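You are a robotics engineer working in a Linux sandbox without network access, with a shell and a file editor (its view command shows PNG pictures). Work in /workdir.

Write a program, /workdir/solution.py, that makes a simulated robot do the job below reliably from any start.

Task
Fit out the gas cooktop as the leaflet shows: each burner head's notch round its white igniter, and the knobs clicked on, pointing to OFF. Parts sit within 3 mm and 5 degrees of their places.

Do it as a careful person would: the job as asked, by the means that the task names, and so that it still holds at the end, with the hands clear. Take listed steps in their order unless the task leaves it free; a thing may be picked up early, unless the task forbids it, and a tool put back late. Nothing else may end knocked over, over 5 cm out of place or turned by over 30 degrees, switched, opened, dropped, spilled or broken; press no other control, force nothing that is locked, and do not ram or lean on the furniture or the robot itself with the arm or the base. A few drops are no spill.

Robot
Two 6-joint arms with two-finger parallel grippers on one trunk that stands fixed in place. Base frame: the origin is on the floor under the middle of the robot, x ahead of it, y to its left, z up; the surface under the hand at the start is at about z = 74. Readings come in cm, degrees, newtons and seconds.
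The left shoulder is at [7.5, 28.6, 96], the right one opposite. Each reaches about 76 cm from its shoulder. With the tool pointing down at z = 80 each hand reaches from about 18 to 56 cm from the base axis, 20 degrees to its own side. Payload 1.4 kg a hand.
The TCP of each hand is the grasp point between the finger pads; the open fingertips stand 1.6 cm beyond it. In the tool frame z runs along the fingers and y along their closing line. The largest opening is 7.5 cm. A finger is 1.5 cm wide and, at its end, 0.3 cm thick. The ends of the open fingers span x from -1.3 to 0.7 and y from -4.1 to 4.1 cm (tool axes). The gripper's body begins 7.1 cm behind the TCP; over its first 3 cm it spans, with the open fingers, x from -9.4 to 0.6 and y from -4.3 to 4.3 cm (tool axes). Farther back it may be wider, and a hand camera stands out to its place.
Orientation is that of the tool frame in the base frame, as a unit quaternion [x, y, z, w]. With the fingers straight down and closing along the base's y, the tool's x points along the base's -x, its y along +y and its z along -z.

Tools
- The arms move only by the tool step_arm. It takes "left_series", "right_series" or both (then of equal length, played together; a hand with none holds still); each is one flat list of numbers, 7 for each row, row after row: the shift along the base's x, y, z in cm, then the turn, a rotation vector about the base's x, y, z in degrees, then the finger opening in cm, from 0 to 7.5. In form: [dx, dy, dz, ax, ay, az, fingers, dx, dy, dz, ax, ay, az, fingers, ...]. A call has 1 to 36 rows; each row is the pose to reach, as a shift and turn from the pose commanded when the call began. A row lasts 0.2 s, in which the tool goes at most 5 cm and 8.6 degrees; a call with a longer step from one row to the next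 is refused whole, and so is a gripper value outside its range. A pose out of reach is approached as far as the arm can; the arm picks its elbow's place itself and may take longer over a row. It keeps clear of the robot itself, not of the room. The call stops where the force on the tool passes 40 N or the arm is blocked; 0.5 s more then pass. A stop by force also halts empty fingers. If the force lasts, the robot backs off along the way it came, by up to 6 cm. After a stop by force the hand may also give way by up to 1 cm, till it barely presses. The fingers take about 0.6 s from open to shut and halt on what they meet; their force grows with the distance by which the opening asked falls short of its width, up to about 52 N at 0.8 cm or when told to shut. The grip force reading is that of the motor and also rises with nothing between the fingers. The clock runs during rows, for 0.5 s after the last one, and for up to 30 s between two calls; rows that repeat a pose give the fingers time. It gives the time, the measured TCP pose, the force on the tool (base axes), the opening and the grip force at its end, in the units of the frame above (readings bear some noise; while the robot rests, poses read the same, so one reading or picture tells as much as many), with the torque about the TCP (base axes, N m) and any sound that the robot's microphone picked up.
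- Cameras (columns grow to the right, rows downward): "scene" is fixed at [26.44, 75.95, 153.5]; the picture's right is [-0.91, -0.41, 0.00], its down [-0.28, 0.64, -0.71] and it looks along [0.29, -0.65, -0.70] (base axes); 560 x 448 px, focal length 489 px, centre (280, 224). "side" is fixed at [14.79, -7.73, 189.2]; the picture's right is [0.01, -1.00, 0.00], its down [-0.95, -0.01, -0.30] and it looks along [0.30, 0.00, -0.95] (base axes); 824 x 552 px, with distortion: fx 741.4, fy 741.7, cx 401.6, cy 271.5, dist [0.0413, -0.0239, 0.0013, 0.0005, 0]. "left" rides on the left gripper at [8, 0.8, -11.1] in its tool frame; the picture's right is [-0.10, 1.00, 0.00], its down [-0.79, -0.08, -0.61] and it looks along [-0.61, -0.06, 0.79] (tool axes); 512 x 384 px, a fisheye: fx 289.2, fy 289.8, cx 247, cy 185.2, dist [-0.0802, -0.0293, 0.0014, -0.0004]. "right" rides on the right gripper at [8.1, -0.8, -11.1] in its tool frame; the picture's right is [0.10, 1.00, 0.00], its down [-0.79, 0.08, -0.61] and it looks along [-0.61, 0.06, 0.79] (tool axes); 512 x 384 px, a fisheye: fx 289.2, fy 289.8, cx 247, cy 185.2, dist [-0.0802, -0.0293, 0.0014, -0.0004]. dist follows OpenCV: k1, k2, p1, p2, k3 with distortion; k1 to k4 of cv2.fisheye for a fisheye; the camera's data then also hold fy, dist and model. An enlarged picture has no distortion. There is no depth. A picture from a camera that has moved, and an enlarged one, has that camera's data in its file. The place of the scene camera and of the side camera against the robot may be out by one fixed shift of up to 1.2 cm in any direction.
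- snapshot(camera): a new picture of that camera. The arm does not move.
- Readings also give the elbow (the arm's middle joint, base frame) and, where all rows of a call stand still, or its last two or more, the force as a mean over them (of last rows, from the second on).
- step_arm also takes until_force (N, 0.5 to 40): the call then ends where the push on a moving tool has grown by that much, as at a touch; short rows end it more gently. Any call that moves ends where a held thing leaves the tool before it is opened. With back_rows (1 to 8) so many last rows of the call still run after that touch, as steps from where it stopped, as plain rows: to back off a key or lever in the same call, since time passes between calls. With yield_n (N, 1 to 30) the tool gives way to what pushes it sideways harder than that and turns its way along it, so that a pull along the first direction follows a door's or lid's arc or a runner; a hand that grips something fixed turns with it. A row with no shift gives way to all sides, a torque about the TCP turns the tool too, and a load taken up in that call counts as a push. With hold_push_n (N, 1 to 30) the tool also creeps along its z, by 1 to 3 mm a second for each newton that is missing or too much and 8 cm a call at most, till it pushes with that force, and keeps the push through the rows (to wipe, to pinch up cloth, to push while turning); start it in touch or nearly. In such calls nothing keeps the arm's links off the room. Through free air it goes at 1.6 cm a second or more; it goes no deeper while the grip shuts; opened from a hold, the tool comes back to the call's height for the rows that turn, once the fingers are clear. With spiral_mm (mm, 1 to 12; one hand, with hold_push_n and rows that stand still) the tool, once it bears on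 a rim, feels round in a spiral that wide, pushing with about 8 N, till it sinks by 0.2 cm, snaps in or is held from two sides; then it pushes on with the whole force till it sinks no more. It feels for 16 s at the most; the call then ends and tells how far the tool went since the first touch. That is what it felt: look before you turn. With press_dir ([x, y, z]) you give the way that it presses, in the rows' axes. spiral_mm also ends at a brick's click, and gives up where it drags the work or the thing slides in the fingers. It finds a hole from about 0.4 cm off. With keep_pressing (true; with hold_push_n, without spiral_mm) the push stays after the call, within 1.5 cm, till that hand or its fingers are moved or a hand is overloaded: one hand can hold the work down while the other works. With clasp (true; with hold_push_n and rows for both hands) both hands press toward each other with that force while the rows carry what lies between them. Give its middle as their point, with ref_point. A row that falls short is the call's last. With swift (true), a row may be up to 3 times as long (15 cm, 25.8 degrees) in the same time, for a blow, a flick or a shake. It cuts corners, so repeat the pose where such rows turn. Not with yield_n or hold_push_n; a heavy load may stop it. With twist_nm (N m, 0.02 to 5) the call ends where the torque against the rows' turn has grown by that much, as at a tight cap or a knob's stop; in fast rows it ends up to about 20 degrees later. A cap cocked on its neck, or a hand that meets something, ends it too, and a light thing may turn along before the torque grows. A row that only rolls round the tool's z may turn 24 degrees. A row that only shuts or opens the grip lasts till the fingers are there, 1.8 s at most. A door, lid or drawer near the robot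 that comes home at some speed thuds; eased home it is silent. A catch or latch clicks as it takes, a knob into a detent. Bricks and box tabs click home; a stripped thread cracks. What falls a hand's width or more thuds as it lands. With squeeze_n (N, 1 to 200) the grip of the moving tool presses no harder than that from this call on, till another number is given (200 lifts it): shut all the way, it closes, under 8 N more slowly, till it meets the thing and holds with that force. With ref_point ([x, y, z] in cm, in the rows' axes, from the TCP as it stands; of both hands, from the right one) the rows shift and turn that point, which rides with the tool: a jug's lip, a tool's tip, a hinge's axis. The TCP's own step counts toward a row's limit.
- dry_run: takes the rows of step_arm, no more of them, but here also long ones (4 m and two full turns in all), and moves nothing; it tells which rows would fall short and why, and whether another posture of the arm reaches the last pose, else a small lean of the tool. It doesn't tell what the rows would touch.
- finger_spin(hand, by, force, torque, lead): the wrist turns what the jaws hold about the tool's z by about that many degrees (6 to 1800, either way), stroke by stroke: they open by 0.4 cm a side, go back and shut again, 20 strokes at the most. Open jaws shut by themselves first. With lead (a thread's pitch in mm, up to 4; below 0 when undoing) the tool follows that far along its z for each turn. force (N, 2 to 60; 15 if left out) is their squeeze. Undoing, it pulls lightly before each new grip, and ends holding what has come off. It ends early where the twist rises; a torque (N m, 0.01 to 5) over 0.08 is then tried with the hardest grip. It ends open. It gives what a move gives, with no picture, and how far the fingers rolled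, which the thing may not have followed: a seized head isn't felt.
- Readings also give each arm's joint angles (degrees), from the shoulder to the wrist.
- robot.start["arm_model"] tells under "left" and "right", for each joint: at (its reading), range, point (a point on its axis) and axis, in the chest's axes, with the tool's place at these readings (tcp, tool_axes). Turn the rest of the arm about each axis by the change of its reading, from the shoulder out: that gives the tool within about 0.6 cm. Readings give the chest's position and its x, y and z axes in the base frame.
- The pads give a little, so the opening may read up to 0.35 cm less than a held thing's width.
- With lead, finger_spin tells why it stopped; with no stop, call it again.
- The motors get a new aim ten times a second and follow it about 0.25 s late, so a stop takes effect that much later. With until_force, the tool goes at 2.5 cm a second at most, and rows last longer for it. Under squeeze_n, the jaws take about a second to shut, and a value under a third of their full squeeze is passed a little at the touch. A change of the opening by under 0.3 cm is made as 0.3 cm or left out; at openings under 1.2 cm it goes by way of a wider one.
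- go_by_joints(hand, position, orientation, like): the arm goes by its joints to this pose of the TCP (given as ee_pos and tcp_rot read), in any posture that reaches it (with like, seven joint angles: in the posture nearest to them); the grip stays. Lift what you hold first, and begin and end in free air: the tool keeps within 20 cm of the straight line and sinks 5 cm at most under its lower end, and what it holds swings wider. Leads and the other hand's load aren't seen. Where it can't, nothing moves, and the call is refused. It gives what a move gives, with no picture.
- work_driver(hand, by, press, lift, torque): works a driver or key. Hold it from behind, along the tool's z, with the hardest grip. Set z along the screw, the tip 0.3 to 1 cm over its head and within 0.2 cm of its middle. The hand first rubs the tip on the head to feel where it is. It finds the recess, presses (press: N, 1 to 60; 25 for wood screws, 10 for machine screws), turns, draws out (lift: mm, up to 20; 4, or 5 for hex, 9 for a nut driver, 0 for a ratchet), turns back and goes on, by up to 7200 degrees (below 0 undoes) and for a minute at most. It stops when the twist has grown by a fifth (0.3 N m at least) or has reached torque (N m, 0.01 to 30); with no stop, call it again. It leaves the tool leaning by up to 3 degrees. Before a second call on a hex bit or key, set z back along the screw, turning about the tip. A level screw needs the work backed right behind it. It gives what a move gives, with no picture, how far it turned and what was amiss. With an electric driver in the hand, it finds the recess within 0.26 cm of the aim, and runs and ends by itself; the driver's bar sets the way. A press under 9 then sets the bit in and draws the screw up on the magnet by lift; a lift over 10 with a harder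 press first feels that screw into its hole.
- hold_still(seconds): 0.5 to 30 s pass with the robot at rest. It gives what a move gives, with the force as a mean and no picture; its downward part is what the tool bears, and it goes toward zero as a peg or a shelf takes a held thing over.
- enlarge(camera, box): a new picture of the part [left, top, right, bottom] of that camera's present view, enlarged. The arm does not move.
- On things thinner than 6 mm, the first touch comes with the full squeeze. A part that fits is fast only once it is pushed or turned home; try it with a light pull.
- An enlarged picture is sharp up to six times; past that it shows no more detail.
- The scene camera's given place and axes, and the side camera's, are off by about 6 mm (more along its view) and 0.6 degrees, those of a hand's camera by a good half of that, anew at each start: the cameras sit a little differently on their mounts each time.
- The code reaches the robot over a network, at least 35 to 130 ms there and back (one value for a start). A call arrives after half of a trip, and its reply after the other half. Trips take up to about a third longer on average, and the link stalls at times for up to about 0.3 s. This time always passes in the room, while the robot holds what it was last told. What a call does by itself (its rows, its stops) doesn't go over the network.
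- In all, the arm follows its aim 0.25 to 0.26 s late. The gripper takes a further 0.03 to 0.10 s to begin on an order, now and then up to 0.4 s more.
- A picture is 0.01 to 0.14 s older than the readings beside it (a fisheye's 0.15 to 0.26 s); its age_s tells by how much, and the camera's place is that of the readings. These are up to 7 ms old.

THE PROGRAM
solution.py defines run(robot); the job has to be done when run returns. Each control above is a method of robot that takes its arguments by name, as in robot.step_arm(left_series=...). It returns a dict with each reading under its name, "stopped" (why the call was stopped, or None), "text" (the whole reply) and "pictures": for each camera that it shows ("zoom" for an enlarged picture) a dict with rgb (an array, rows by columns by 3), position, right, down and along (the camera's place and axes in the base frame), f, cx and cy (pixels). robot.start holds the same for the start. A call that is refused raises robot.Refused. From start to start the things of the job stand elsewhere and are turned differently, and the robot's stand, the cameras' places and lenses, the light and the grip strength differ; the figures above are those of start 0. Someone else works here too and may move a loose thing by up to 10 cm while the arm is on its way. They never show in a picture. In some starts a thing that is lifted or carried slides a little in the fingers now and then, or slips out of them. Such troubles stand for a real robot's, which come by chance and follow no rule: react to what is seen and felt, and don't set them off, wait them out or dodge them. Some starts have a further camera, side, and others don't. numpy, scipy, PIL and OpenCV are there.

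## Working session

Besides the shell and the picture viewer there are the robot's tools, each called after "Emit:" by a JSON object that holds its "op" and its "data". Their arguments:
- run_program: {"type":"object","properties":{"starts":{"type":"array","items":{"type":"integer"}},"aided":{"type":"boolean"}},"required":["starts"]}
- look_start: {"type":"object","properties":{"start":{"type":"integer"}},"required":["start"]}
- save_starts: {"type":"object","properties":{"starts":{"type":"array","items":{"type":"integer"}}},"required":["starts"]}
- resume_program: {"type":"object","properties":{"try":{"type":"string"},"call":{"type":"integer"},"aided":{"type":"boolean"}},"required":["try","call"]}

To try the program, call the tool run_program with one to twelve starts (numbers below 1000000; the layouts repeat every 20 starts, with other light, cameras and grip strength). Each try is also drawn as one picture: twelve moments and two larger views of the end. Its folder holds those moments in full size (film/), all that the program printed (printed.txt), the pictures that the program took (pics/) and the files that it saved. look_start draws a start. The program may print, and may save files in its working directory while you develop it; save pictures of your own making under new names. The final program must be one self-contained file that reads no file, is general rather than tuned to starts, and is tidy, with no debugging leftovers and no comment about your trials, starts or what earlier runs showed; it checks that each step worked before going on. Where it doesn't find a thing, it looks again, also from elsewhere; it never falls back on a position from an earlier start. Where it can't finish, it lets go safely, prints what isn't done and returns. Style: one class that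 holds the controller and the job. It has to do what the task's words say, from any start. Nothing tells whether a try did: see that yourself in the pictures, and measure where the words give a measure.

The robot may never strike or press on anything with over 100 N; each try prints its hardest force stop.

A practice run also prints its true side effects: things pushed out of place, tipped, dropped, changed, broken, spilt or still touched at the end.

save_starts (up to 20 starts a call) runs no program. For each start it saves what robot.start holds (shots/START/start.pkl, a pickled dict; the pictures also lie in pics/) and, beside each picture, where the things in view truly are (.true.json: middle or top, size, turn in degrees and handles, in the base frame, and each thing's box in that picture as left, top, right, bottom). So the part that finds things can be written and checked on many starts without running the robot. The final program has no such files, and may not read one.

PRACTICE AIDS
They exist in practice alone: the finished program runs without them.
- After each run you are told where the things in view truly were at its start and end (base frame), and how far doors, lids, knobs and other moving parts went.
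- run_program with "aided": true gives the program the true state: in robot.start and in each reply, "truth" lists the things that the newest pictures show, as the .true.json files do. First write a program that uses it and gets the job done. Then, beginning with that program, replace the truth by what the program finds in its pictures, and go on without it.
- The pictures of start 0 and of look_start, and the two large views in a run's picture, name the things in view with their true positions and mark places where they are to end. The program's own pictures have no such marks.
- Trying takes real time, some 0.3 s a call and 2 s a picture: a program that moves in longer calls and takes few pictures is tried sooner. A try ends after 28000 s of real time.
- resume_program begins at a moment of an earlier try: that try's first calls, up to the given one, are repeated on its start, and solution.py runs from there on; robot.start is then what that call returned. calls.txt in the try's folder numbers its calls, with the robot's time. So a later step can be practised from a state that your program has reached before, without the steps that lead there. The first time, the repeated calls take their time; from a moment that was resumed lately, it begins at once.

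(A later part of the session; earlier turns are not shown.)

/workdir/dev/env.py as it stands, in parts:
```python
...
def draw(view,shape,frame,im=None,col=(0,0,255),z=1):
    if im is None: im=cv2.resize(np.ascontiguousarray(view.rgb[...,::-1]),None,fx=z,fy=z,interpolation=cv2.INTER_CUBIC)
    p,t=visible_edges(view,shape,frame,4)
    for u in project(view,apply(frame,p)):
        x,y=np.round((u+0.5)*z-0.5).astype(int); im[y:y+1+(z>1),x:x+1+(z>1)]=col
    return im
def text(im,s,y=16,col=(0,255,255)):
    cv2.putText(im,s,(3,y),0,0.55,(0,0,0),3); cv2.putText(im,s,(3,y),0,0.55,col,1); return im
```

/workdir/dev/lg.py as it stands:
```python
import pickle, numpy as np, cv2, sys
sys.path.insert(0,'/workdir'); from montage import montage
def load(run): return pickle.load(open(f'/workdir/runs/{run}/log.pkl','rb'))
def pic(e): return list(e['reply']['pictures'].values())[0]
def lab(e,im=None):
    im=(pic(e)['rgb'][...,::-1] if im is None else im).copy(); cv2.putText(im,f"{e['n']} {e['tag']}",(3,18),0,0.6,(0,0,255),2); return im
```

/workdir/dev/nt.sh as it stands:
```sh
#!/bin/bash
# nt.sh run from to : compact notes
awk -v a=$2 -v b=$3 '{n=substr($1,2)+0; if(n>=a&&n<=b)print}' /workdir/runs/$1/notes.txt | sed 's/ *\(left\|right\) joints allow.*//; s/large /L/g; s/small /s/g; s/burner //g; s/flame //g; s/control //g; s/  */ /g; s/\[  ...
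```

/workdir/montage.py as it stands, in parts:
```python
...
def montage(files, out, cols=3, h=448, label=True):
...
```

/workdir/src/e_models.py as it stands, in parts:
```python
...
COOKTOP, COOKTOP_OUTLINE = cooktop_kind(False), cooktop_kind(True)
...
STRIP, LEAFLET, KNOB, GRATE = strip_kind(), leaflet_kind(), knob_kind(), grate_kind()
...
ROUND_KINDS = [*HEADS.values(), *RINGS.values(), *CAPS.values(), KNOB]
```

```bash
cd /workdir; sed -n 1,360p src/g_job.py
```

```text
# ---------------------------------------------------------------------------------------------
# The robot and its job
# ---------------------------------------------------------------------------------------------

# Doubts: the errors to expect along (cm) and about (degrees) a shape's axes.
ROUGH = np.array([1.0, 1.0, 1.0, 3.0, 3.0, 3.0])
FINE = np.array([0.3, 0.3, 0.3, 1.5, 1.5, 1.5])
CLOSE = np.array([0.25, 0.25, 0.25, 0.3, 0.3, 0.3])
IN_GRIP = np.array([0.25, 0.25, 0.25, 5.0, 5.0, 3.0])
ON_TABLE = np.array([0.4, 0.4, 0.1, 1.0, 1.0, 2.0])

TILES = [(x, y, TABLE) for x in (32, 54, 76) for y in range(-55, 56, 22)]
FREE_SPOTS = [(x, y, TABLE) for x in range(28, 57, 4) for y in range(-42, 43, 6)]
TABLE_BLOCK = np.array([(0, 0, 200, 200, 0, TABLE, 0)], float)
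TRAVEL_ROOM = 2.5


class CooktopJob:
    """Drives the two arms, one at a time, and fits out the cooktop.

    Steps raise RuntimeError when they find that they did not work; `fill` then recovers and
    plans afresh from what the cameras show.
    """

    def __init__(self, robot):
        self.robot = robot
        self.reading = robot.start
        self.lenses = robot.start["pictures"]
        self.room_cameras = [name for name in ("side", "scene") if name in self.lenses]
        self.mounts = {hand: inverse(self.read_pose(hand)) @ camera_frame(self.lenses[hand])
                       for hand in SIDES}
        self.camera_fixes = {name: np.eye(4) for name in self.lenses}
        self.registered = set()
        self.arm_error = {hand: np.eye(4) for hand in SIDES}
        self.known_errors = {hand: [] for hand in SIDES}
        self.opening = {hand: WIDEST for hand in SIDES}
        self.parked = set()
        self.held = None

        self.cooktop, self.leaflet, self.strip = map(self.new_thing, (COOKTOP, LEAFLET, STRIP))
        self.seats = []
        for kinds, height, depth in ((HEADS, 0.07, 1.0), (RINGS, 2.07, 0.5), (CAPS, 2.77, 0.6),
                                     (dict.fromkeys(BURNERS, GRATE), 0.0, 0.36)):
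            for size, (y, _) in BURNERS.items():
                below = self.seats[-2] if len(self.seats) >= 2 else None
                self.add_seat(kinds[size], f"the {size} burner", (0, y, height), depth, below)
        for size, (x, y) in zip(BURNERS, STEMS):
            self.add_seat(KNOB, f"the {size} burner's stem", (x, y, 0.1), 1.3, None)
        self.parts = [self.new_thing(seat.kind) for seat in self.seats]

    @staticmethod
    def new_thing(kind):
        return SimpleNamespace(kind=kind, pose=None, seat=None, lost=False, set_downs=0,
                               failed_grasps=[])

    def add_seat(self, kind, place, position, depth, below):
        """A part engages with its seat over the last `depth` cm, and needs the seat `below` filled."""
        self.seats.append(SimpleNamespace(kind=kind, place=place, offset=pose(position),
                                          depth=depth, below=below))

    # ----- Moving ---------------------------------------------------------------------------

    def read_pose(self, hand):
        rotation = Rotation.from_quat(self.reading[hand + "_tcp_rot"]).as_matrix()
        return pose(self.reading[hand + "_ee_pos"], rotation)

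    def tool(self, hand):
        """Where the tool truly is: its reading, corrected by what the camera last measured."""
        read, error = self.read_pose(hand), self.arm_error[hand]
        return pose(read[:3, 3] + error[:3, 3], error[:3, :3] @ read[:3, :3])

    @staticmethod
    def as_read(frames, error):
        """What an arm with this error reads when its tool is truly in the given poses."""
        result = np.array(frames)
        result[..., :3, 3] -= error[:3, 3]
        result[..., :3, :3] = error[:3, :3].T @ result[..., :3, :3]
        return result

    def error_near(self, hand, frame):
        known = self.known_errors[hand] or [(frame, np.eye(4))]
        return min(known, key=lambda entry: pose_distance(entry[0], frame))[1]

    def correct_arm(self, hand, seen, actual):
        """Take note that the hand's camera saw at `seen` what actually is at `actual`."""
        tool, read = actual @ inverse(seen) @ self.tool(hand), self.read_pose(hand)
        error = pose(tool[:3, 3] - read[:3, 3], tool[:3, :3] @ read[:3, :3].T)
        others = [entry for entry in self.known_errors[hand] if pose_distance(entry[0], tool) > 10]
        self.arm_error[hand], self.known_errors[hand] = error, others + [(tool, error)]

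    def play(self, hand, frames, **options):
        """Run through poses, given as the arm reads them, and come to rest on the last."""
        self.parked.discard(hand)
        origin = self.read_pose(hand)
        for first in range(0, len(frames), 24):
            batch = frames[first:first + 24]
            rows = [[*(frame[:3, 3] - origin[:3, 3]), *turn_of(frame[:3, :3] @ origin[:3, :3].T),
                     self.opening[hand]] for frame in batch + batch[-1:]]
            self.reading = self.robot.step_arm(**{hand + "_series": np.ravel(rows).tolist()},
                                               **options)
            if self.reading["stopped"]:
                raise RuntimeError(f"the {hand} arm was stopped: {self.reading['stopped']}")
            origin = batch[-1]

    def go(self, hand, goal, **options):
        target = self.as_read(goal, self.arm_error[hand])
        self.play(hand, line_between(self.read_pose(hand), target), **options)

    def nudge(self, hand, shift, **options):
        self.go(hand, shifted(self.tool(hand), shift), **options)

    def come_down(self, hand, goal):
        """Come down on a nearby pose after a small detour that is the same each time.

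        The joints' friction and play then repeat, so that small corrections take full effect.
        """
        target = self.as_read(goal, self.arm_error[hand])
        inward = (shoulder(hand) - target[:3, 3]) * [1, 1, 0]
        inward /= norm(inward)
        above = shifted(target, 1.2 * UP)
        aside = pose(above[:3, 3] + 0.7 * inward + 0.7 * np.cross(UP, inward),
                     turn(-2 * UP) @ above[:3, :3])
        self.play(hand, [*line_between(self.read_pose(hand), aside), aside, above, above,
                         blend(above, target, 0.6), target])

    def set_opening(self, hand, opening):
        if opening != self.opening[hand]:
            self.opening[hand] = opening
            self.play(hand, [self.read_pose(hand)])

    def obstacles(self, leave_out=()):
        things = [self.cooktop, self.leaflet, self.strip, *self.parts]
        blocks = [blocks_of(thing) for thing in things
                  if thing.pose is not None and all(thing is not other for other in leave_out)]
        return np.vstack([CHASSIS, *blocks, TABLE_BLOCK])

    def route(self, hand, goal, error):
        """The lowest short way to above a pose: a level swing, drawn in at its ends if need be.

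        Gives the poses of the swing and the height above the goal at which the tool is still clear.
        """
        start, blocks = self.tool(hand), self.obstacles([self.held])
        body = np.vstack([finger_points(self.reading[hand + "_gripper_width"]), bulk_points()])
        if self.held:
            body = np.vstack([body, apply(inverse(self.held.grasp), outline_points(self.held.kind))])
        best = None
        for pulls in itertools.product((0, 9, 18), repeat=2):
            inward = [(shoulder(hand) - end[:3, 3]) * [1, 1, 0] for end in (start, goal)]
            stops = [start, *(shifted(end, way * pull / norm(way))
                              for end, way, pull in zip((start, goal), inward, pulls) if pull), goal]
            frames = np.array([start] + [frame for a, b in zip(stops, stops[1:])
                                         for frame in arc_between(hand, a, b)])
            beside, above = gaps(spread_over(frames, body), blocks)
            lift = np.where(beside < 2.0, TRAVEL_ROOM - above, -np.inf).max((1, 2))
            floor = frames[:, 2, 3] + lift
            frames[:, 2, 3] = np.maximum(frames[:, 2, 3], floor.max())
            room = joint_room(hand, self.as_read(frames[1:], error)).min()
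            cost = floor.max() + 0.3 * len(frames) + 3 * max(0, 2 - room)
            if best is None or cost < best[0]:
                best = cost, list(frames), max(lift[-1], 0)
        return best[1:]

    def travel(self, hand, goal):
        """Go to a pose, or to as low above it as is safe without looking."""
        error = self.error_near(hand, goal)
        frames, hover = self.route(hand, goal, error)
        if frames[0][2, 3] > self.tool(hand)[2, 3] + 0.2:
            self.go(hand, frames[0])
        errors = [self.arm_error[hand], error]
        self.play(hand, [blend(*(self.as_read(frame, each) for each in errors), index / (len(frames) - 1))
                         for index, frame in enumerate(frames)][1:])
        self.arm_error[hand] = error
        if pose_distance(self.tool(hand), shifted(goal, UP * hover)) > 0.8:
            self.go(hand, shifted(goal, UP * hover))
        if pose_distance(self.tool(hand), shifted(goal, UP * hover)) > 2.5:
            raise RuntimeError(f"the {hand} arm does not get there")

    def park(self, hand):
        if hand not in self.parked:
            side = SIDES[hand]
            self.travel(hand, tool_pose((14, 58 * side, 97), 70 * side, 0))
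            self.parked.add(hand)

    def take_turn(self, hand):
        """Make room for one arm to work."""
        self.park("left" if hand == "right" else "right")

    # ----- Looking --------------------------------------------------------------------------

    def camera_correction(self, camera):
        """The motion that takes a camera's reported frame to its true one."""
        if camera in SIDES:
            return self.tool(camera) @ self.camera_fixes[camera] @ inverse(self.read_pose(camera))
        return self.camera_fixes[camera]

    def camera_pose(self, camera):
        reported = (self.read_pose(camera) @ self.mounts[camera] if camera in SIDES
                    else camera_frame(self.lenses[camera]))
        return self.camera_correction(camera) @ reported

    def pixels_of(self, camera, points):
        return lens_pixels(self.lenses[camera], apply(inverse(self.camera_pose(camera)), points))

    def in_view(self, camera, point):
        pixel = self.pixels_of(camera, [point])[0]
        return bool(np.all((pixel > 0) & (pixel < self.lenses[camera]["rgb"].shape[1::-1])))

    def photograph(self, camera, points=None, subject=None):
        """An enlarged view of some points, or else of all that lies round a hand's fingers.

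        Whatever may hide the subject is noted in the view.
        """
        lens = self.lenses[camera]
        size = np.array(lens["rgb"].shape[1::-1])
        if points is None:
            middle, half = np.array([lens["cx"], lens["cy"] - 30]), np.array([150, 150])
        else:
            pixels = np.clip(self.pixels_of(camera, points), 0, size)
            middle = (pixels.min(0) + pixels.max(0)) / 2
            half = np.ptp(pixels, axis=0) / 2
            half = np.minimum(np.maximum(half.max() if camera in SIDES else half, size / 12),
                              size.min() / 2 if camera in SIDES else size / 2)
        middle = np.clip(middle, half, size - half)
        box = np.r_[middle - half, middle + half].tolist()
        picture = self.robot.enlarge(camera=camera, box=box)["pictures"]["zoom"]
        frame = self.camera_correction(camera) @ camera_frame(picture)
        return make_view(picture, frame, self.screens(camera, subject))

    def screens(self, camera, subject):
        """The shapes that may come between a camera and its subject."""
        screens = []
        if camera in SIDES:
            gripper = gripper_shape(self.reading[camera + "_gripper_width"])[1]
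            screens.append((gripper, self.tool(camera)))
        if self.cooktop.pose is not None and subject is not self.cooktop:
            screens.append((COOKTOP_BODY, self.cooktop.pose))
        for part in self.parts:
            if part is self.held and part is not subject:
                screens.append((part.kind.shape, self.held_pose()))
            elif part is not subject and part.seat:
                screens.append((part.kind.shape, part.pose))
        return screens

    def held_pose(self):
        return self.tool(self.held.hand) @ inverse(self.held.grasp)

    def calibrate_camera(self, hand):
        """Measure where a hand's camera sits by its view of the fingers against the table."""
        for heading in (0, 25, -25):
            self.travel(hand, tool_pose((26, 36 * SIDES[hand], 91), heading * SIDES[hand], 0))
            fingers = gripper_shape(self.reading[hand + "_gripper_width"])[0]
            tool = self.tool(hand)
            view = self.photograph(hand, apply(tool, box_corners((-1, -5, -1.5), (1, 5, 3))))
            view.screens = []
            fit = find([view], fingers, tool, [0.4, 0.4, 0.4, 0.3, 0.3, 0.3])
            if fit.score > 0.55:
                self.camera_fixes[hand] = inverse(fit.pose) @ tool
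                return

    def register(self, camera):
        """Find the cooktop from afar, and correct the camera's place by it."""
        centre = (58, 0, TABLE + PLATE)
        shape = COOKTOP_OUTLINE.shape
        guess = self.cooktop.pose
        if guess is None:
            plan = plan_view(self.photograph(camera, square(centre, 40)), centre, 42, 7)
            leads = [lead for yaw in range(-24, 25, 4)
                     for lead in scan(plan, shape, level_pose(centre, yaw), 22, 1)]
            if not leads:
                return False
            guess = max(leads, key=lambda lead: lead[0])[1]
        view = self.photograph(camera, around(shape, guess, 4), self.cooktop)
        doubt = [1.8, 1.8, 1.8, *([3, 3, 3] if camera in SIDES else [0.7, 0.7, 1.5])]
        fit = find([view], shape, guess, doubt, 120 if camera in SIDES else 40)
        if fit.score < 0.45:
            return False
        if self.cooktop.pose is None:
            self.cooktop.pose = level_pose((*fit.pose[:2, 3], TABLE + PLATE), yaw_of(fit.pose))
        if camera in SIDES:
            self.correct_arm(camera, fit.pose, self.cooktop.pose)
        else:
            self.camera_fixes[camera] = (self.cooktop.pose @ inverse(fit.pose)
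                                         @ self.camera_fixes[camera])
        self.registered.add(camera)
        return True

    def locate_leaflet(self, camera):
        guess = self.cooktop.pose @ pose((13, 0, -PLATE))
        view = self.photograph(camera, around(LEAFLET.shape, guess, 5))
        fit = find([view], LEAFLET.shape, guess, [2.5, 2, 0.1, 0.3, 0.5, 5], 80)
        if fit.score > 0.45 and fit.count > 100:
            self.leaflet.pose = fit.pose

    @staticmethod
    def fit_part(views, kind, guess, doubt, tries):
        """Fit a part; a notch or pointer is sought all round it."""
        doubt = doubt * [1, 1, 1, 1, 1, 1 if kind.yaws else 0.001]
        fit = find(views, kind.shape, guess, doubt, tries)
        fit.turn_seen = kind.yaws != [0]
        if not fit.turn_seen and fit.score > 0.3:
            frame, evidence = best_yaw(views[-1], kind.shape, fit.pose)
            if evidence > 4:
                prior = guess @ level_pose((0, 0, 0), yaw_of(inverse(guess) @ frame))
                fit = refine(views, kind.shape, frame, prior, doubt, (2.5, 1.5, 1.0))
                fit.turn_seen = True
        return fit

    def examine(self, camera, thing, guess, rivals=()):
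        """Look closely for a thing at rest near a pose. Gives its pose unless a rival fits better."""
        kind = thing.kind
        view = self.photograph(camera, around(kind.shape, guess, 1.5), thing)
        doubt = ON_TABLE * ([1, 1, 6, 2, 2, 1] if camera in SIDES else 1)
        fit = self.fit_part([view], kind, guess, doubt, 8)
        if fit.score < 0.5:
            return None
        for rival in rivals:
            start = along_sight(view, apply(fit.pose, kind.shape.middle),
                                fit.pose[2, 3] + rival.shape.middle[2]) - rival.shape.middle
            other = self.fit_part([view], rival, pose(start), doubt, 3)
            if merit(other) > merit(fit):
                return None
        middle = along_sight(view, apply(fit.pose, kind.shape.middle),
                             apply(guess, kind.shape.middle)[2])
        frame = level_pose((0, 0, 0), yaw_of(fit.pose) - yaw_of(guess)) @ guess
        return shifted(frame, middle - apply(frame, kind.shape.middle))

    def survey(self, camera, centres, things):
        """Seek things in a camera's view of square tiles. Gives those that were not found."""
        leads = []
        for centre in centres:
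            if self.in_view(camera, centre):
                plan = plan_view(self.photograph(camera, square(centre, 19)), centre, 24, 10)
                for kind in {thing.kind.name: thing.kind for thing in things}.values():
                    yaws = [0] if kind.is_round else range(0, kind.yaws[1], 6)
                    leads += [(score, kind, frame) for yaw in yaws for score, frame
                              in scan(plan, kind.shape, level_pose(centre, yaw), 12.5, 3)]
        missing, tried = list(things), []
        for score, kind, frame in sorted(leads, key=lambda lead: -lead[0]):
            thing = next((thing for thing in missing if thing.kind is kind), None)
            taken = [other.pose for other in self.parts
                     if other.pose is not None and all(other is not each for each in missing)]
            tries = [place for name, place in tried if name == kind.name]
            if (thing is None or score < 0.2 or len(tries) >= 8
                    or any(norm((place - frame)[:3, 3]) < 2 for place in taken + tries)):
                continue
            tried.append((kind.name, frame))
            rivals = [other for other in ROUND_KINDS if kind.is_round and other is not kind]
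            found = self.examine(camera, thing, frame, rivals)
            if found is not None:
                thing.pose = found
                missing = [other for other in missing if other is not thing]
        return missing

    def lookout(self, hand, heading, tilt):
        """Raise a hand to where its camera overlooks the table."""
        heading *= SIDES[hand]
        self.take_turn(hand)
        self.travel(hand, tool_pose(shoulder(hand) + turn(UP * heading) @ [32, 0, 8], heading, tilt))
```

```bash
cd /workdir; sed -n 361,710p src/g_job.py; cat dev/tail.py; cat dev/env.py
```

```text
    def search(self, things):
        """Seek things all over the table, with one camera after another."""
        for hand in SIDES:
            self.park(hand)
        for camera in self.room_cameras:
            if things and (camera in self.registered or self.register(camera)):
                things = self.survey(camera, TILES, things)
        for heading, tilt in ((-35, 40), (10, 40), (-40, 5), (15, 5)):
            for hand in SIDES:
                if any(thing is not self.strip for thing in things):
                    self.lookout(hand, heading, tilt)
                    self.register(hand)
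                    things = self.survey(hand, TILES, things)

    def check_table(self):
        """Make sure that the loose parts still lie where they were."""
        cameras = [camera for camera in self.room_cameras if camera in self.registered]
        doubtful = [part for part in self.parts if not part.seat and part.pose is not None]
        for camera in cameras:
            if doubtful:
                view = self.photograph(camera, np.vstack([around(part.kind.shape, part.pose, 2)
                                                          for part in doubtful]))
                doubtful = [part for part in doubtful if part.lost or refine(
                    [view], part.kind.shape, part.pose, part.pose, ON_TABLE).score < 0.45]
        for part in doubtful:
            if any(not self.survey(camera, [part.pose[:3, 3]], [part]) for camera in cameras):
                part.lost = False
            elif part.lost:
                part.pose, part.lost = None, False
        missing = [part for part in self.parts if part.pose is None]
        if missing:
            self.search(missing)

    def sight_cooktop(self, hand, doubt, view=None):
        """Measure the hand against the cooktop, in a new view or a given one; tell if that worked."""
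        view = view or self.photograph(hand)
        view.screens = self.screens(hand, self.cooktop)
        fit = find([view], COOKTOP.shape, self.cooktop.pose, doubt, 100 if doubt is ROUGH else 8)
        if fit.score < 0.4 or fit.count < 40:
            return False
        self.correct_arm(hand, fit.pose, self.cooktop.pose)
        return True

    def sight_part(self, hand, part, doubt):
        """Measure the hand against a part at rest. Gives how far that has moved, or None."""
        kind = part.kind
        view = self.photograph(hand, around(kind.shape, part.pose, 0.3 + 2.5 * doubt[0]), part)
        fit = self.fit_part([view], kind, part.pose, doubt, 80 if doubt is ROUGH else 12)
        if fit.score < 0.45:
            return None
        shift = (fit.pose - part.pose)[:3, 3] * [1, 1, 0]
        shift *= norm(shift) > 2 * doubt[0]
        change = yaw_of(inverse(part.pose) @ fit.pose)
        part.pose = shifted(part.pose, shift) @ level_pose((0, 0, 0), change)
        self.correct_arm(hand, fit.pose, part.pose)
        return norm(shift)

    def sight_held(self, seat_pose=None):
        """Measure how the held part sits in the fingers. Gives the view that was used."""
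        part, guess = self.held, self.held_pose()
        points = around(part.kind.shape, guess, 0.8)
        if seat_pose is not None:
            points = np.vstack([points, around(part.kind.shape, seat_pose, 2.2)])
        view = self.photograph(part.hand, points, part)
        fit = self.fit_part([view], part.kind, guess, IN_GRIP, 25)
        if fit.score < 0.4:
            raise RuntimeError(f"the {part.kind.name} is not seen in the fingers")
        part.grasp = inverse(fit.pose) @ self.tool(part.hand)
        return view

    # ----- Planning -------------------------------------------------------------------------

    def seat_pose(self, seat):
        return self.cooktop.pose @ seat.offset

    def grasp_costs(self, kind, frame, blocks):
        """What speaks against each grasp, by hand, grip, heading and tilt, on a part in this pose."""
        tools = frame @ grasps_of(kind)[0]
        room = np.array([np.minimum(*(joint_room(hand, self.as_read(
            level_pose(UP * rise) @ tools, self.error_near(hand, frame))) for rise in (0, 4)))
            for hand in SIDES])
        beside, above = gaps(frame[:3, 3], blocks)
        under = (norm(blocks[:, :2] - frame[:2, 3]) < 2.9) & (blocks[:, 2] == 0) & (above > -2.1)
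        reached = room.max(0) > 3
        free = np.zeros(tools.shape[:3])
        free[reached] = clearance(tools[reached], opening_for(kind), blocks[(beside < 22) & ~under])
        costs = 10 * np.exp((3 - np.maximum(room, 0)) / 8) + 10 * np.exp((0.3 - free) / 0.35)
        return np.where((room > 3) & (free > 0.3), costs, np.inf)

    def pick_costs(self, part, blocks):
        grasps, costs = grasps_of(part.kind)
        costs = costs + self.grasp_costs(part.kind, part.pose, blocks)
        for hand, tool in part.failed_grasps:
            likeness = np.exp(-(pose_distance(part.pose @ grasps, tool) / 4) ** 2)
            costs[list(SIDES).index(hand)] += 8 * likeness
        return costs

    def plan(self, part, seat, direct=True):
        """The next carry of a part: into its seat, or to a spot where it can be gripped anew."""
        kind, blocks = part.kind, self.obstacles([part])
        grasps, grasp_cost = grasps_of(kind)
        source = self.pick_costs(part, blocks)
        target = self.grasp_costs(kind, self.seat_pose(seat), blocks)
        steps = [yaw // 10 for yaw in kind.yaws or HEADINGS]
        target_by_turn = np.array([np.roll(target, -step, axis=-2) for step in steps])
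        best = SimpleNamespace(cost=np.inf)

        def consider(costs, extra, goals, final):
            index = np.unravel_index(np.argmin(costs), costs.shape)
            if costs[index] + extra < best.cost:
                vars(best).update(cost=costs[index] + extra, part=part, goal=goals[index[0]],
                                  hand=list(SIDES)[index[1]], grasp=grasps[index[2:]], final=final)

        def turned(frame, turns):
            return [frame @ level_pose((0, 0, 0), HEADINGS[step]) for step in turns]

        if direct:
            consider(source + target_by_turn, 0, turned(self.seat_pose(seat), steps), True)
        detour = 7 + 10 * part.set_downs
        if best.cost < detour + 2:
            return best
        onward = target_by_turn.min(0) + grasp_cost
        radius = norm(outline_points(kind)).max()
        for spot in np.array(FREE_SPOTS):
            if spot[0] < 24 + radius or gaps(spot, blocks[:-1])[0].min() < radius + 2.5:
                continue
            table = self.grasp_costs(kind, pose(spot), blocks)
            by_turn = np.array([np.roll(table, -step, axis=-2) for step in range(len(HEADINGS))])
            rest = np.minimum((by_turn + onward).min((1, 2, 3, 4)), 60 + norm(spot - [36, 0, TABLE]))
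            way = norm(spot - part.pose[:3, 3]) + norm(spot - self.seat_pose(seat)[:3, 3])
            consider(source + by_turn + rest[:, None, None, None, None], detour + 0.03 * way,
                     turned(pose(spot), range(len(HEADINGS))), False)
        return best

    # ----- Handling -------------------------------------------------------------------------

    def pick(self, hand, part, grasp):
        """Bring the fingers round a part by sight, and grip it."""
        kind = part.kind
        self.take_turn(hand)
        self.set_opening(hand, opening_for(kind))
        part.failed_grasps.append((hand, part.pose @ grasp))
        self.travel(hand, part.pose @ grasp)

        def sight(doubt):
            moved = self.sight_part(hand, part, doubt)
            if moved is None and doubt is FINE:
                moved = self.sight_part(hand, part, ROUGH)
            if moved is None:
                part.lost = True
            if moved is None or moved > 1:
                raise RuntimeError(f"the {kind.name} is not where it was")

        sight(ROUGH)
        over = kind.height + 0.7 - apply(grasp, finger_points(0))[:, 2].min()
        for _ in range(3):
            self.come_down(hand, shifted(part.pose @ grasp, UP * over))
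            sight(FINE)
            if pose_distance(self.tool(hand), shifted(part.pose @ grasp, UP * over)) < 0.35:
                break
        self.go(hand, part.pose @ grasp, until_force=15)
        sight(FINE)
        for _ in range(2):
            miss = (part.pose @ grasp - self.tool(hand))[:3, 3]
            if abs(miss[2]) > 0.12 or norm(miss) > 0.25:
                self.nudge(hand, miss)
        if pose_distance(self.tool(hand), part.pose @ grasp) > 0.7:
            raise RuntimeError(f"the fingers do not get round the {kind.name}")
        self.set_opening(hand, 0.0)
        part.hand, part.grasp = hand, inverse(part.pose) @ self.tool(hand)
        self.held = part
        self.check_grip()
        self.sight_held()
        part.failed_grasps.clear()

    def check_grip(self):
        part = self.held
        if not -0.55 < self.reading[part.hand + "_gripper_width"] - part.kind.width < 0.3:
            raise RuntimeError(f"the {part.kind.name} is not in the fingers")

    def release(self):
        """Let go of the held part where it is, and draw the fingers up off it."""
        part, hand = self.held, self.held.hand
        part.pose, self.held = self.held_pose(), None
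        self.set_opening(hand, opening_for(part.kind))
        tips = apply(self.tool(hand), finger_points(0))[:, 2].min()
        self.nudge(hand, UP * (part.pose[2, 3] + part.kind.height + 1.5 - tips))

    def touch_down(self, hand, most):
        """Lower the hand in steps till it no longer follows, then take the weight off."""
        lag = 0.0
        for _ in range(int(most / 0.4) + 1):
            before = self.read_pose(hand)[2, 3]
            self.nudge(hand, -0.4 * UP)
            sunk = before - self.read_pose(hand)[2, 3]
            lag = max(0.0, lag + 0.4 - sunk) if sunk < 0.3 else 0.0
            if sunk < 0.15 and lag > 0.45:
                self.nudge(hand, UP * (lag - 0.1))
                return
        raise RuntimeError("nothing takes the part's weight")

    def set_down(self, spot):
        """Stand the held part on the table."""
        part, hand = self.held, self.held.hand
        self.travel(hand, spot @ part.grasp)
        self.check_grip()
        height = 0.7 if self.sight_cooktop(hand, ROUGH) else 1.6
        self.sight_held()
        self.come_down(hand, shifted(spot @ part.grasp, UP * height))
        self.touch_down(hand, height + 2)
        self.sight_held()
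        landed = self.held_pose()
        self.correct_arm(hand, landed, shifted(landed, UP * (TABLE - landed[2, 3])))
        self.release()
        part.pose = level_pose(part.pose[:3, 3], yaw_of(part.pose))
        part.set_downs += 1
        part.lost = self.sight_part(hand, part, FINE) is None

    def line_up(self, goal, height):
        """Bring the held part to a height straight over its goal, by sight."""
        part = self.held
        for attempt in range(6):
            target = matched(part.kind, goal, self.held_pose())
            self.come_down(part.hand, shifted(target @ part.grasp, UP * (height + 0.3 * (attempt == 0))))
            self.sight_both(goal)
            rise = self.held_pose()[2, 3] - goal[2, 3]
            miss = misfit(part.kind, self.held_pose(), shifted(target, UP * rise))
            if miss < (0.06 if part.kind.is_round else 0.1) + 0.02 * attempt:
                return
        raise RuntimeError(f"the {part.kind.name} cannot be lined up")

    def sight_both(self, goal):
        """Measure the held part and the cooktop in one view."""
        self.check_grip()
        view, hand = self.sight_held(goal), self.held.hand
        if not (self.sight_cooktop(hand, CLOSE, view) or self.sight_cooktop(hand, ROUGH)):
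            raise RuntimeError("the cooktop is not seen past the held part")

    def lower(self, goal):
        """Lower the held part onto its goal as far as it follows; give how high it stays."""
        height = self.held_pose()[2, 3] - goal[2, 3]
        for _ in range(3):
            self.nudge(self.held.hand, -UP * (height + 0.08))
            before, height = height, self.held_pose()[2, 3] - goal[2, 3]
            if height < 0.1 or before - height < 0.05:
                break
        self.sight_both(goal)
        return self.held_pose()[2, 3] - goal[2, 3]

    def insert(self, seat, goal):
        """Put the held part into its seat by sight, let go, and look how it sits."""
        part, hand = self.held, self.held.hand
        self.travel(hand, goal @ part.grasp)
        self.check_grip()
        if not self.sight_cooktop(hand, ROUGH):
            raise RuntimeError("the cooktop is not seen past the held part")
        self.sight_held()
        for _ in range(3):
            self.line_up(goal, seat.depth + 0.35)
            if self.lower(shifted(goal, UP * (0.6 if part.kind is KNOB else 0))) < seat.depth - 0.2:
                break
            self.nudge(hand, UP * (seat.depth + 0.8))
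        else:
            raise RuntimeError(f"the {part.kind.name} does not go in")
        if part.kind is KNOB:
            self.press_home()
            self.sight_both(goal)
        self.release()
        view = self.photograph(hand, around(part.kind.shape, part.pose, 2.2), part)
        fit = self.fit_part([view], part.kind, matched(part.kind, goal, part.pose), IN_GRIP, 25)
        part.lost = fit.score < 0.4
        if not part.lost:
            in_tool = inverse(self.tool(hand)) @ fit.pose
            part.pose, part.seat = fit.pose, seat
            self.sight_cooktop(hand, CLOSE, view) or self.sight_cooktop(hand, FINE)
            part.pose = self.tool(hand) @ in_tool
            if misfit(part.kind, part.pose, matched(part.kind, goal, part.pose)) > 0.25:
                part.seat = None

    def press_home(self):
        hand = self.held.hand
        self.play(hand, [self.read_pose(hand)] * 10, hold_push_n=25, press_dir=[0, 0, -1])

    def recover(self):
        """After a step went wrong: put down or give up what is held, and get clear."""
        raise NotImplementedError

    # ----- The job --------------------------------------------------------------------------

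    def prepare(self):
        """Calibrate the cameras and find the cooktop, the parts and what stands in the way."""
        for hand in SIDES:
            self.calibrate_camera(hand)
            self.park(hand)
        for camera in self.room_cameras:
            if self.register(camera) and self.leaflet.pose is None:
                self.locate_leaflet(camera)
        for hand in SIDES:
            for heading, tilt in ((-35, 45), (-25, 30), (-45, 55)):
                self.lookout(hand, heading, tilt)
                if self.register(hand):
                    if self.leaflet.pose is None:
                        self.locate_leaflet(hand)
                    break
        if self.cooktop.pose is None:
            raise RuntimeError("the cooktop was not found")
        if self.leaflet.pose is None:
            self.leaflet.pose = self.cooktop.pose @ pose((10, 0, -PLATE))
        self.search([self.strip, *self.parts])

    def is_filled(self, seat):
        return any(part.seat is seat for part in self.parts)

    def carry(self, move, seat):
        self.pick(move.hand, move.part, move.grasp)
        if move.final:
            self.insert(seat, move.goal)
        else:
            self.set_down(move.goal)

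    def fill(self, seat):
        for _ in range(5):
            if self.is_filled(seat):
                return
            self.check_table()
            parts = [part for part in self.parts if part.kind is seat.kind and not part.seat
                     and part.pose is not None]
            moves = [self.plan(part, seat) for part in parts]
            move = min(moves, key=lambda move: move.cost)
            self.carry(move, seat)

    def run(self):
        self.prepare()
        for seat in self.seats:
            self.fill(seat)
        for hand in SIDES:
            self.park(hand)


def run(robot):
    CooktopJob(robot).run()


# ================= DEV HARNESS =================
import pickle as _pk, time as _tm, traceback as _tb, functools as _ft
np.set_printoptions(precision=2,suppress=True,linewidth=200)
_D=SimpleNamespace(depth=0,n=0,job=None,truth=[],fits=[],t0=_tm.time(),f=None)
def _say(*a):
    if _D.f is None: _D.f=open('notes.txt','a')
    print(f'[{_D.n}]'+' '*_D.depth,*a,file=_D.f,flush=True)
def _P(F):
    if F is None: return 'None'
    if F[2,2]<-0.2: return f"T({F[0,3]:.2f},{F[1,3]:.2f},{F[2,3]:.2f} h{np.degrees(np.arctan2(-F[0,1],F[1,1])):.1f} t{180-lean_of(F):.1f})"
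    return f"({F[0,3]:.2f},{F[1,3]:.2f},{F[2,3]:.2f} y{yaw_of(F):.1f} l{lean_of(F):.1f})"
def _A(a):
    if isinstance(a,np.ndarray) and a.shape==(4,4): return _P(a)
    if a is ROUGH: return 'ROUGH'
    if a is FINE: return 'FINE'
    if isinstance(a,SimpleNamespace):
        if hasattr(a,'cost'): return f'move {a.cost:.1f}'+(f' {a.hand} {_P(a.part.pose@a.grasp)} -> {_P(a.goal@a.grasp)} final={a.final}' if np.isfinite(a.cost) else '')
        if hasattr(a,'kind'): return a.kind.name
        if hasattr(a,'name'): return a.name
        return 'ns'
    if isinstance(a,(float,np.floating)): return f'{a:.2f}'
    if isinstance(a,list): return f'[{len(a)}]'
    return str(a)
class _Rob:
    def __init__(s,r): s._r=r; s.start=r.start; s.Refused=r.Refused
    def __getattr__(s,name):
        fn=getattr(s._r,name)
        def call(**kw):
            r=fn(**kw); _D.n+=1
            if r.get('truth'): _D.truth=r['truth']
            if name not in('enlarge','snapshot'):
                h='left' if 'left_series' in kw or kw.get('hand')=='left' else 'right'
                rows=np.reshape(kw.get(h+'_series',[0]*7),(-1,7))
                extra=[l for l in r['text'].split('\n') if l.strip() and not l.startswith(('left_','right_','chest','clock','truth')) and 'joints allow' not in l]
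                p0=np.array(_D.job.reading[h+'_ee_pos']); 
                if h+'_ee_pos' in r: _say(f" ~{h[0]} n{len(rows)} d{rows[-1,:3]} r{norm(rows[-1,3:6]):.1f} got{np.array(r[h+'_ee_pos'])-p0} F{np.array(r[h+'_contact_force'])} w{r[h+'_gripper_width']}/{r[h+'_finger_force']}",{k:v for k,v in kw.items() if 'series' not in k} or '',r['stopped'] or '',' | '.join(extra)[:300])
            return r
        return call
def _wrap(name,enter=True):
    fn=getattr(CooktopJob,name)
    def w(self,*a,**k):
        if enter: _say(name,*map(_A,a)); _D.depth+=1
        try: r=fn(self,*a,**k)
        except RuntimeError as e:
            if not getattr(e,'told',0): _say('!! TROUBLE in',name,e); e.told=1
            raise
        finally:
            if enter: _D.depth-=1
        if name=='correct_arm':
            e=self.arm_error[a[0]]; _say(' err',e[:3,3],turn_of(e[:3,:3]))
        elif name=='sight_held':
            G=inverse(self.held.grasp); _say(' held',_P(self.held_pose()),'in tool',G[:3,3],G[:3,2],_T(self.held))
        elif name=='examine': _say('examine',a[0],_A(a[1]),_P(a[2]),'->',_P(r),_T(a[1],r))
        elif name in('insert','set_down'): _say(' =>',[(p.kind.name,_P(p.pose),bool(p.seat),_T(p)) for p in self.parts if p is _D.last])
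        elif r is not None and name not in('photograph',): _say(' ->' if enter else name,_A(r))
        if name=='pick': _D.last=a[1]
        return r
    setattr(CooktopJob,name,w)
def _T(part,F=None):
    F=part.pose if F is None else F
    if part is _D.job.held: F=_D.job.held_pose()
    if F is None: return ''
    c=apply(F,part.kind.shape.middle); T=[t for t in _D.truth if t['name']==part.kind.name]
    if not T: return ''
    t=min(T,key=lambda t:norm(c-t['centre']))
    return f"truth{np.array(t['centre'])-c} y{wrap(t['yaw']+90):.0f} l{t['tilt']}"
for _n in 'calibrate_camera register locate_leaflet survey search check_table pick set_down insert line_up lower touch_down release press_home recover fill travel drag'.split():
    if hasattr(CooktopJob,_n): _wrap(_n)
for _n in 'correct_arm sight_held examine plan'.split(): _wrap(_n,False)
_NAMES={id(k.shape):k.name for k in ROUND_KINDS+[GRATE,STRIP,LEAFLET,COOKTOP,COOKTOP_OUTLINE]}
_photo=CooktopJob.photograph
def _ph(self,*a,**k):
    v=_photo(self,*a,**k); v.n=_D.n; return v
CooktopJob.photograph=_ph
def _rec(views,shape,guess,doubt,tries,f):
    nm=_NAMES.get(id(shape),'fingers')
    scr=lambda v:[(_NAMES.get(id(s)) or s,F) for s,F in v.screens]
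    _D.fits.append(dict(n=_D.n,name=nm,views=[dict(n=v.n,frame=v.frame,f=v.f,centre=v.centre,screens=scr(v)) for v in views],guess=guess,doubt=np.array(doubt),tries=tries,fit=f,truth=_D.truth,shape=shape if nm=='fingers' else None))
    return nm
_find=find
def find(views,shape,guess,doubt,tries=40):
    t=_tm.time(); f=_find(views,shape,guess,doubt,tries); nm=_rec(views,shape,guess,doubt,tries,f)
    d=inverse(guess)@f.pose
    _say(f' find {nm} s{f.score:.2f} c{f.count:.0f} d{d[:3,3]} r{turn_of(d[:3,:3]).round(1)} e{f.error[:3].max():.2f}/{f.error[3:].max():.1f} {_tm.time()-t:.1f}s')
    return f
_by=best_yaw
def best_yaw(view,shape,frame):
    F,e=_by(view,shape,frame); _say(f' yaw {yaw_of(inverse(frame)@F):.0f} ev{e:.1f}'); return F,e
def run(robot):
    job=_D.job=CooktopJob(_Rob(robot))
    try: DEV(job) if 'DEV' in globals() else job.run()
    except Exception: _say(_tb.format_exc()); print(_tb.format_exc()[-300:])
    finally:
        _pk.dump(_D.fits,open('fits.pkl','wb'))
        _pk.dump(dict(cooktop=job.cooktop.pose,leaflet=job.leaflet.pose,strip=job.strip.pose,parts=[p.pose for p in job.parts]),open('state.pkl','wb'))
        _say('END',f'{_tm.time()-_D.t0:.0f}s real, cpu {_tm.process_time():.0f}s')
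import sys,glob,time,pickle,os
sys.path.insert(0,'/workdir/dev'); sys.path.insert(0,'/workdir')
for _f in sorted(glob.glob('/workdir/src/*.py')): exec(compile(open(_f).read(),_f,'exec'))
from lg import *
np.set_printoptions(precision=2,suppress=True,linewidth=170)
def draw(view,shape,frame,im=None,col=(0,0,255),z=1):
    if im is None: im=cv2.resize(np.ascontiguousarray(view.rgb[...,::-1]),None,fx=z,fy=z,interpolation=cv2.INTER_CUBIC)
    p,t=visible_edges(view,shape,frame,4)
    for u in project(view,apply(frame,p)):
        x,y=np.round((u+0.5)*z-0.5).astype(int); im[y:y+1+(z>1),x:x+1+(z>1)]=col
    return im
def text(im,s,y=16,col=(0,255,255)):
    cv2.putText(im,s,(3,y),0,0.55,(0,0,0),3); cv2.putText(im,s,(3,y),0,0.55,col,1); return im
```

```bash
cd /workdir; dev/nt.sh 008_start17 196 215; echo; dev/nt.sh 008_start10 102 115; ls runs/008_start17 runs/008_start10; ls runs/008_start17/pics | tail; tail -3 runs/008_start17/notes.txt; tail -3 runs/008_start10/notes.txt; ls -la --time-style=full-iso runs/008_start1*/notes.txt
```

```text
[196] find sring s0.90 c349 d[-0.02 -0.03 -0.01] r[-0.1 -0. -0. ] e0.02/0.1 0.3s
[196] held (57.66,-1.54,80.53 y69.3 l0.2) in tool [0.71 0.04 1.94] [-0.64 0. -0.77] truth[-0.16 -0.46 0.02] y165 l0
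[196] find cooktop s0.75 c211 d[0.03 -0.05 0. ] r[-0. -0. -0.] e0.02/0.1 0.3s
[196] err [0.01 -0.36 -0.88] [-1.42 3. -0.17]
[196] lower (57.65,-1.50,79.67 y70.0 l0.0)
[197] ~r n2 d[0. 0. -0.93] r0.0 got[0.07 0.03 -0.87] F[-1.1 -0.4 0.2] w3.97/56.4 
[198] find sring s0.86 c338 d[0.02 0.04 0.03] r[0.1 0. -0. ] e0.02/0.1 0.2s
[198] held (57.69,-1.43,79.69 y69.3 l0.2) in tool [0.7 0.08 1.91] [-0.64 -0. -0.77] truth[-0.19 -0.57 0.06] y165 l0
[198] find cooktop s0.76 c206 d[-0.01 0.02 -0.01] r[-0. -0. 0.] e0.02/0.1 0.3s
[198] err [0.02 -0.38 -0.86] [-1.41 3.02 -0.18]
[198] -> 0.03
[198] release
[199] ~r n2 d[0. 0. 0.] r0.0 got[0. 0.04 -0.08] F[0.4 0.1 1. ] w5.86/0.1 
[200] ~r n2 d[0. 0. 2.59] r0.0 got[0.01 0.13 2.38] F[0.5 0.6 -0.8] w5.86/0.1 
[201] find sring s0.81 c331 d[0.14 -0.02 0.14] r[0.1 0. -0. ] e0.02/0.1 0.3s
[201] find cooktop s0.74 c249 d[-0.03 0.07 0.13] r[0. 0. 0.1] e0.01/0.1 0.3s
[201] err [0.03 -0.45 -0.99] [-1.45 2.98 -0.24]
[201] => [('sring', '(57.73,-1.44,79.69 y69.3 l0.1)', True, 'truth[-0.13 -0.56 -0.04] y165 l0')]
[201] fill Lcap
[201] check_table
[203] plan move 11.4 right T(65.17,-36.51,76.02 h10.0 t40.0) -> T(35.29,0.00,76.02 h-0.0 t40.0) final=False
[203] pick right Lcap T(-0.70,-0.12,2.02 h10.0 t40.0)
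[204] ~r n2 d[0. 0. 0.] r0.0 got[0.02 -0.03 0.03] F[-0.4 0. -0.6] w7.37/0.0 
[204] travel right T(65.17,-36.51,76.02 h10.0 t40.0)
[205] ~r n2 d[0. 0. 1.29] r0.0 got[0.01 -0.08 1.24] F[0.6 0.3 -1.1] w7.37/0.1 
[206] ~r n14 d[7.89 -35.63 -0.43] r20.1 got[7.79 -35.55 0. ] F[-2.1 0. 0. ] w7.37/0.1 
[207] ~r n4 d[0.1 -0.08 -6.03] r0.2 got[0.07 -0.1 -6.03] F[-0.2 0.7 1.4] w7.37/0.1 
[208] find Lcap s0.43 c109 d[-0.22 -0.23 0.29] r[-1.7 -0.7 0. ] e0.05/0.3 0.3s
[208] !! TROUBLE in pick the Lcap is not where it was
[208] Traceback (most recent call last):
[208] END 386s real, cpu 51s

[102] ~l n2 d[0. 0. 0.] r0.0 got[0.17 -0.01 0.01] F[-0.3 1. 0.1] w7.34/0.1 
[103] ~l n3 d[0. 0. 3.4] r0.0 got[0.17 0.04 2.82] F[0.2 0. -0.2] w7.34/0.0 
[104] find Lhead s0.71 c353 d[0.01 0.04 0.11] r[-0.1 -0.1 -0.2] e0.02/0.2 0.2s
[104] find cooktop s0.74 c262 d[0.03 -0. 0.1 ] r[-0. -0. -0.1] e0.01/0.1 0.3s
[104] err [-0.28 0.22 -0.15] [0.01 1.07 1.47]
[104] => [('Lhead', '(57.43,13.18,77.69 y0.1 l0.1)', True, 'truth[0.07 -0.18 -0.04] y0 l0')]
[104] fill shead
[104] check_table
[106] plan move 10.0 left T(47.91,47.69,76.42 h-35.9 t20.0) -> T(35.71,5.89,76.42 h20.0 t20.0) final=False
[106] pick left shead T(-0.15,-0.27,2.42 h60.0 t20.0)
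[107] ~l n2 d[0. 0. 0.] r0.0 got[0.04 0.02 0.14] F[-0.1 -0.7 -0.8] w6.14/0.1 
[107] travel left T(47.91,47.69,76.42 h-35.9 t20.0)
[108] ~l n2 d[0. 0. 1.54] r0.0 got[-0.09 0.02 1.5 ] F[0. -0.1 -0.8] w6.14/0.0 
[109] ~l n15 d[-9.77 34.52 -0.34] r28.5 got[-9.71 34.37 -0.18] F[1.5 0.2 -0.8] w6.14/0.1 
[110] ~l n3 d[-0.06 0.15 -3.83] r0.2 got[-0.06 0.28 -3.6 ] F[0.9 0.6 0.2] w6.14/0.1 
[111] find shead s0.25 c96 d[0.51 1.39 -1.75] r[-0.1 -0.3 0.3] e0.05/1.8 0.3s
[111] !! TROUBLE in pick the shead is not where it was
[111] Traceback (most recent call last):
[111] END 223s real, cpu 31s
runs/008_start10:
calls.txt
film
film.png
fits.pkl
notes.txt
pics
printed.txt
solution.py
state.pkl

runs/008_start17:
calls.txt
film
film.png
fits.pkl
notes.txt
pics
printed.txt
solution.py
state.pkl
227_zoom.json
227_zoom.png
230_zoom.json
230_zoom.png
231_zoom.json
231_zoom.png
232_zoom.json
232_zoom.png
238_zoom.json
238_zoom.png
RuntimeError: the large burner cap is not where it was

[208] END 386s real, cpu 51s
RuntimeError: the small burner head is not where it was

[111] END 223s real, cpu 31s
-rw-r--r-- 1 agent agent 20276 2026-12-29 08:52:40.265661098 +0000 runs/008_start10/notes.txt
-rw-r--r-- 1 agent agent 34898 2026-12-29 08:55:22.332846517 +0000 runs/008_start17/notes.txt
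```

```bash
cd /workdir; cat dev/lg.py; cat montage.py; tail -5 runs/008_start17/calls.txt; ls runs/008_start17/pics | head -20; cat runs/008_start17/pics/238_zoom.json
```

```text
import pickle, numpy as np, cv2, sys
sys.path.insert(0,'/workdir'); from montage import montage
def load(run): return pickle.load(open(f'/workdir/runs/{run}/log.pkl','rb'))
def pic(e): return list(e['reply']['pictures'].values())[0]
def lab(e,im=None):
    im=(pic(e)['rgb'][...,::-1] if im is None else im).copy(); cv2.putText(im,f"{e['n']} {e['tag']}",(3,18),0,0.6,(0,0,255),2); return im
import sys, cv2, numpy as np
def montage(files, out, cols=3, h=448, label=True):
    ims=[]
    for f in files:
        im=cv2.imread(f) if isinstance(f,str) else f
        im=cv2.resize(im,(int(im.shape[1]*h/im.shape[0]),h),interpolation=cv2.INTER_AREA if im.shape[0]>h else cv2.INTER_CUBIC)
        if label and isinstance(f,str): cv2.putText(im,f.split('/')[-1][:-4],(3,14),0,0.5,(0,0,255),1)
        ims.append(im)
    w=max(i.shape[1] for i in ims)
    ims=[np.pad(i,((0,0),(0,w-i.shape[1]),(0,0))) for i in ims]
    while len(ims)%cols: ims.append(np.zeros_like(ims[0]))
    cv2.imwrite(out,np.vstack([np.hstack(ims[i:i+cols]) for i in range(0,len(ims),cols)]))
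if __name__=='__main__':
    montage(sys.argv[4:],sys.argv[1],int(sys.argv[2]),int(sys.argv[3]))
204 221.8 s step_arm
205 222.9 s step_arm
206 226.4 s step_arm
207 227.8 s step_arm
208 228.0 s enlarge
000_left.json
000_left.png
000_right.json
000_right.png
000_scene.json
000_scene.png
000_side.json
000_side.png
002_zoom.json
002_zoom.png
006_zoom.json
006_zoom.png
009_zoom.json
009_zoom.png
010_zoom.json
010_zoom.png
011_zoom.json
011_zoom.png
012_zoom.json
012_zoom.png
{"position": [51.9, -40.09, 82.86], "right": [-0.2398, 0.9673, -0.0818], "down": [0.1544, 0.1211, 0.9805], "along": [0.9585, 0.2226, -0.1784], "f": 463.6, "cx": 225.8, "cy": 425.6, "age_s": 0.228}# Notes (dev only)
```

```bash
cd /workdir; cat > dev/runlib.py <<'EOF'
exec(open('/workdir/dev/env.py').read())
KINDS={k.name:k for k in ROUND_KINDS+[GRATE,STRIP,LEAFLET,COOKTOP]}
def zooms(run):
    calls=[l.split() for l in open(f'/workdir/runs/{run}/calls.txt') if l[0].isdigit()]
    ns=[int(c[0]) for c in calls if c[3].startswith('enlarge')]
    fs=sorted(glob.glob(f'/workdir/runs/{run}/pics/*_zoom.png'),key=lambda s:int(os.path.basename(s).split('_')[0]))
    return dict(zip(ns[len(ns)-len(fs):],fs))
def fits(run): return pickle.load(open(f'/workdir/runs/{run}/fits.pkl','rb'))
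def view_of(run,v,Z=None):
    Z=Z or zooms(run)
    rgb=cv2.imread(Z[v['n']])[...,::-1]
    return SimpleNamespace(rgb=np.ascontiguousarray(rgb),frame=v['frame'],f=v['f'],size=np.array(rgb.shape[1::-1]),centre=v['centre'],gradients={},
        screens=[(KINDS[s].shape if isinstance(s,str) else s,F) for s,F in v['screens']],n=v['n'])
def shape_of(e): return e['shape'] or KINDS[e['name']].shape
def show(run,e,Z=None,raw=False):
    v=view_of(run,e['views'][0],Z)
    im=np.ascontiguousarray(v.rgb[...,::-1]).copy()
    if not raw: im=draw(v,shape_of(e),e['fit'].pose)
    return text(im,f"{run} {e['n']} {e['name']} s{e['fit'].score:.2f}")
EOF
cat > dev/vf.py <<'EOF'
# vf.py out cols h RUN:n[r] ...   overlay of the fits made at call n (r: raw picture too)
exec(open('/workdir/dev/runlib.py').read())
ims=[]
for a in sys.argv[4:]:
    run,ns=a.split(':'); F=fits(run); Z=zooms(run)
    for n in ns.split(','):
        raw=n.endswith('r'); n=int(n.rstrip('r'))
        es=[e for e in F if e['n']==n]
        if raw or not es: ims.append(text(cv2.imread(Z[n]),f'{run} {n}'))
        ims+=[show(run,e,Z) for e in es]
montage(ims,sys.argv[1],int(sys.argv[2]),int(sys.argv[3]))
EOF
python3 dev/vf.py tmp/a.png 2 512 008_start17:208r 008_start10:111r
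```

```text
(no output)
```

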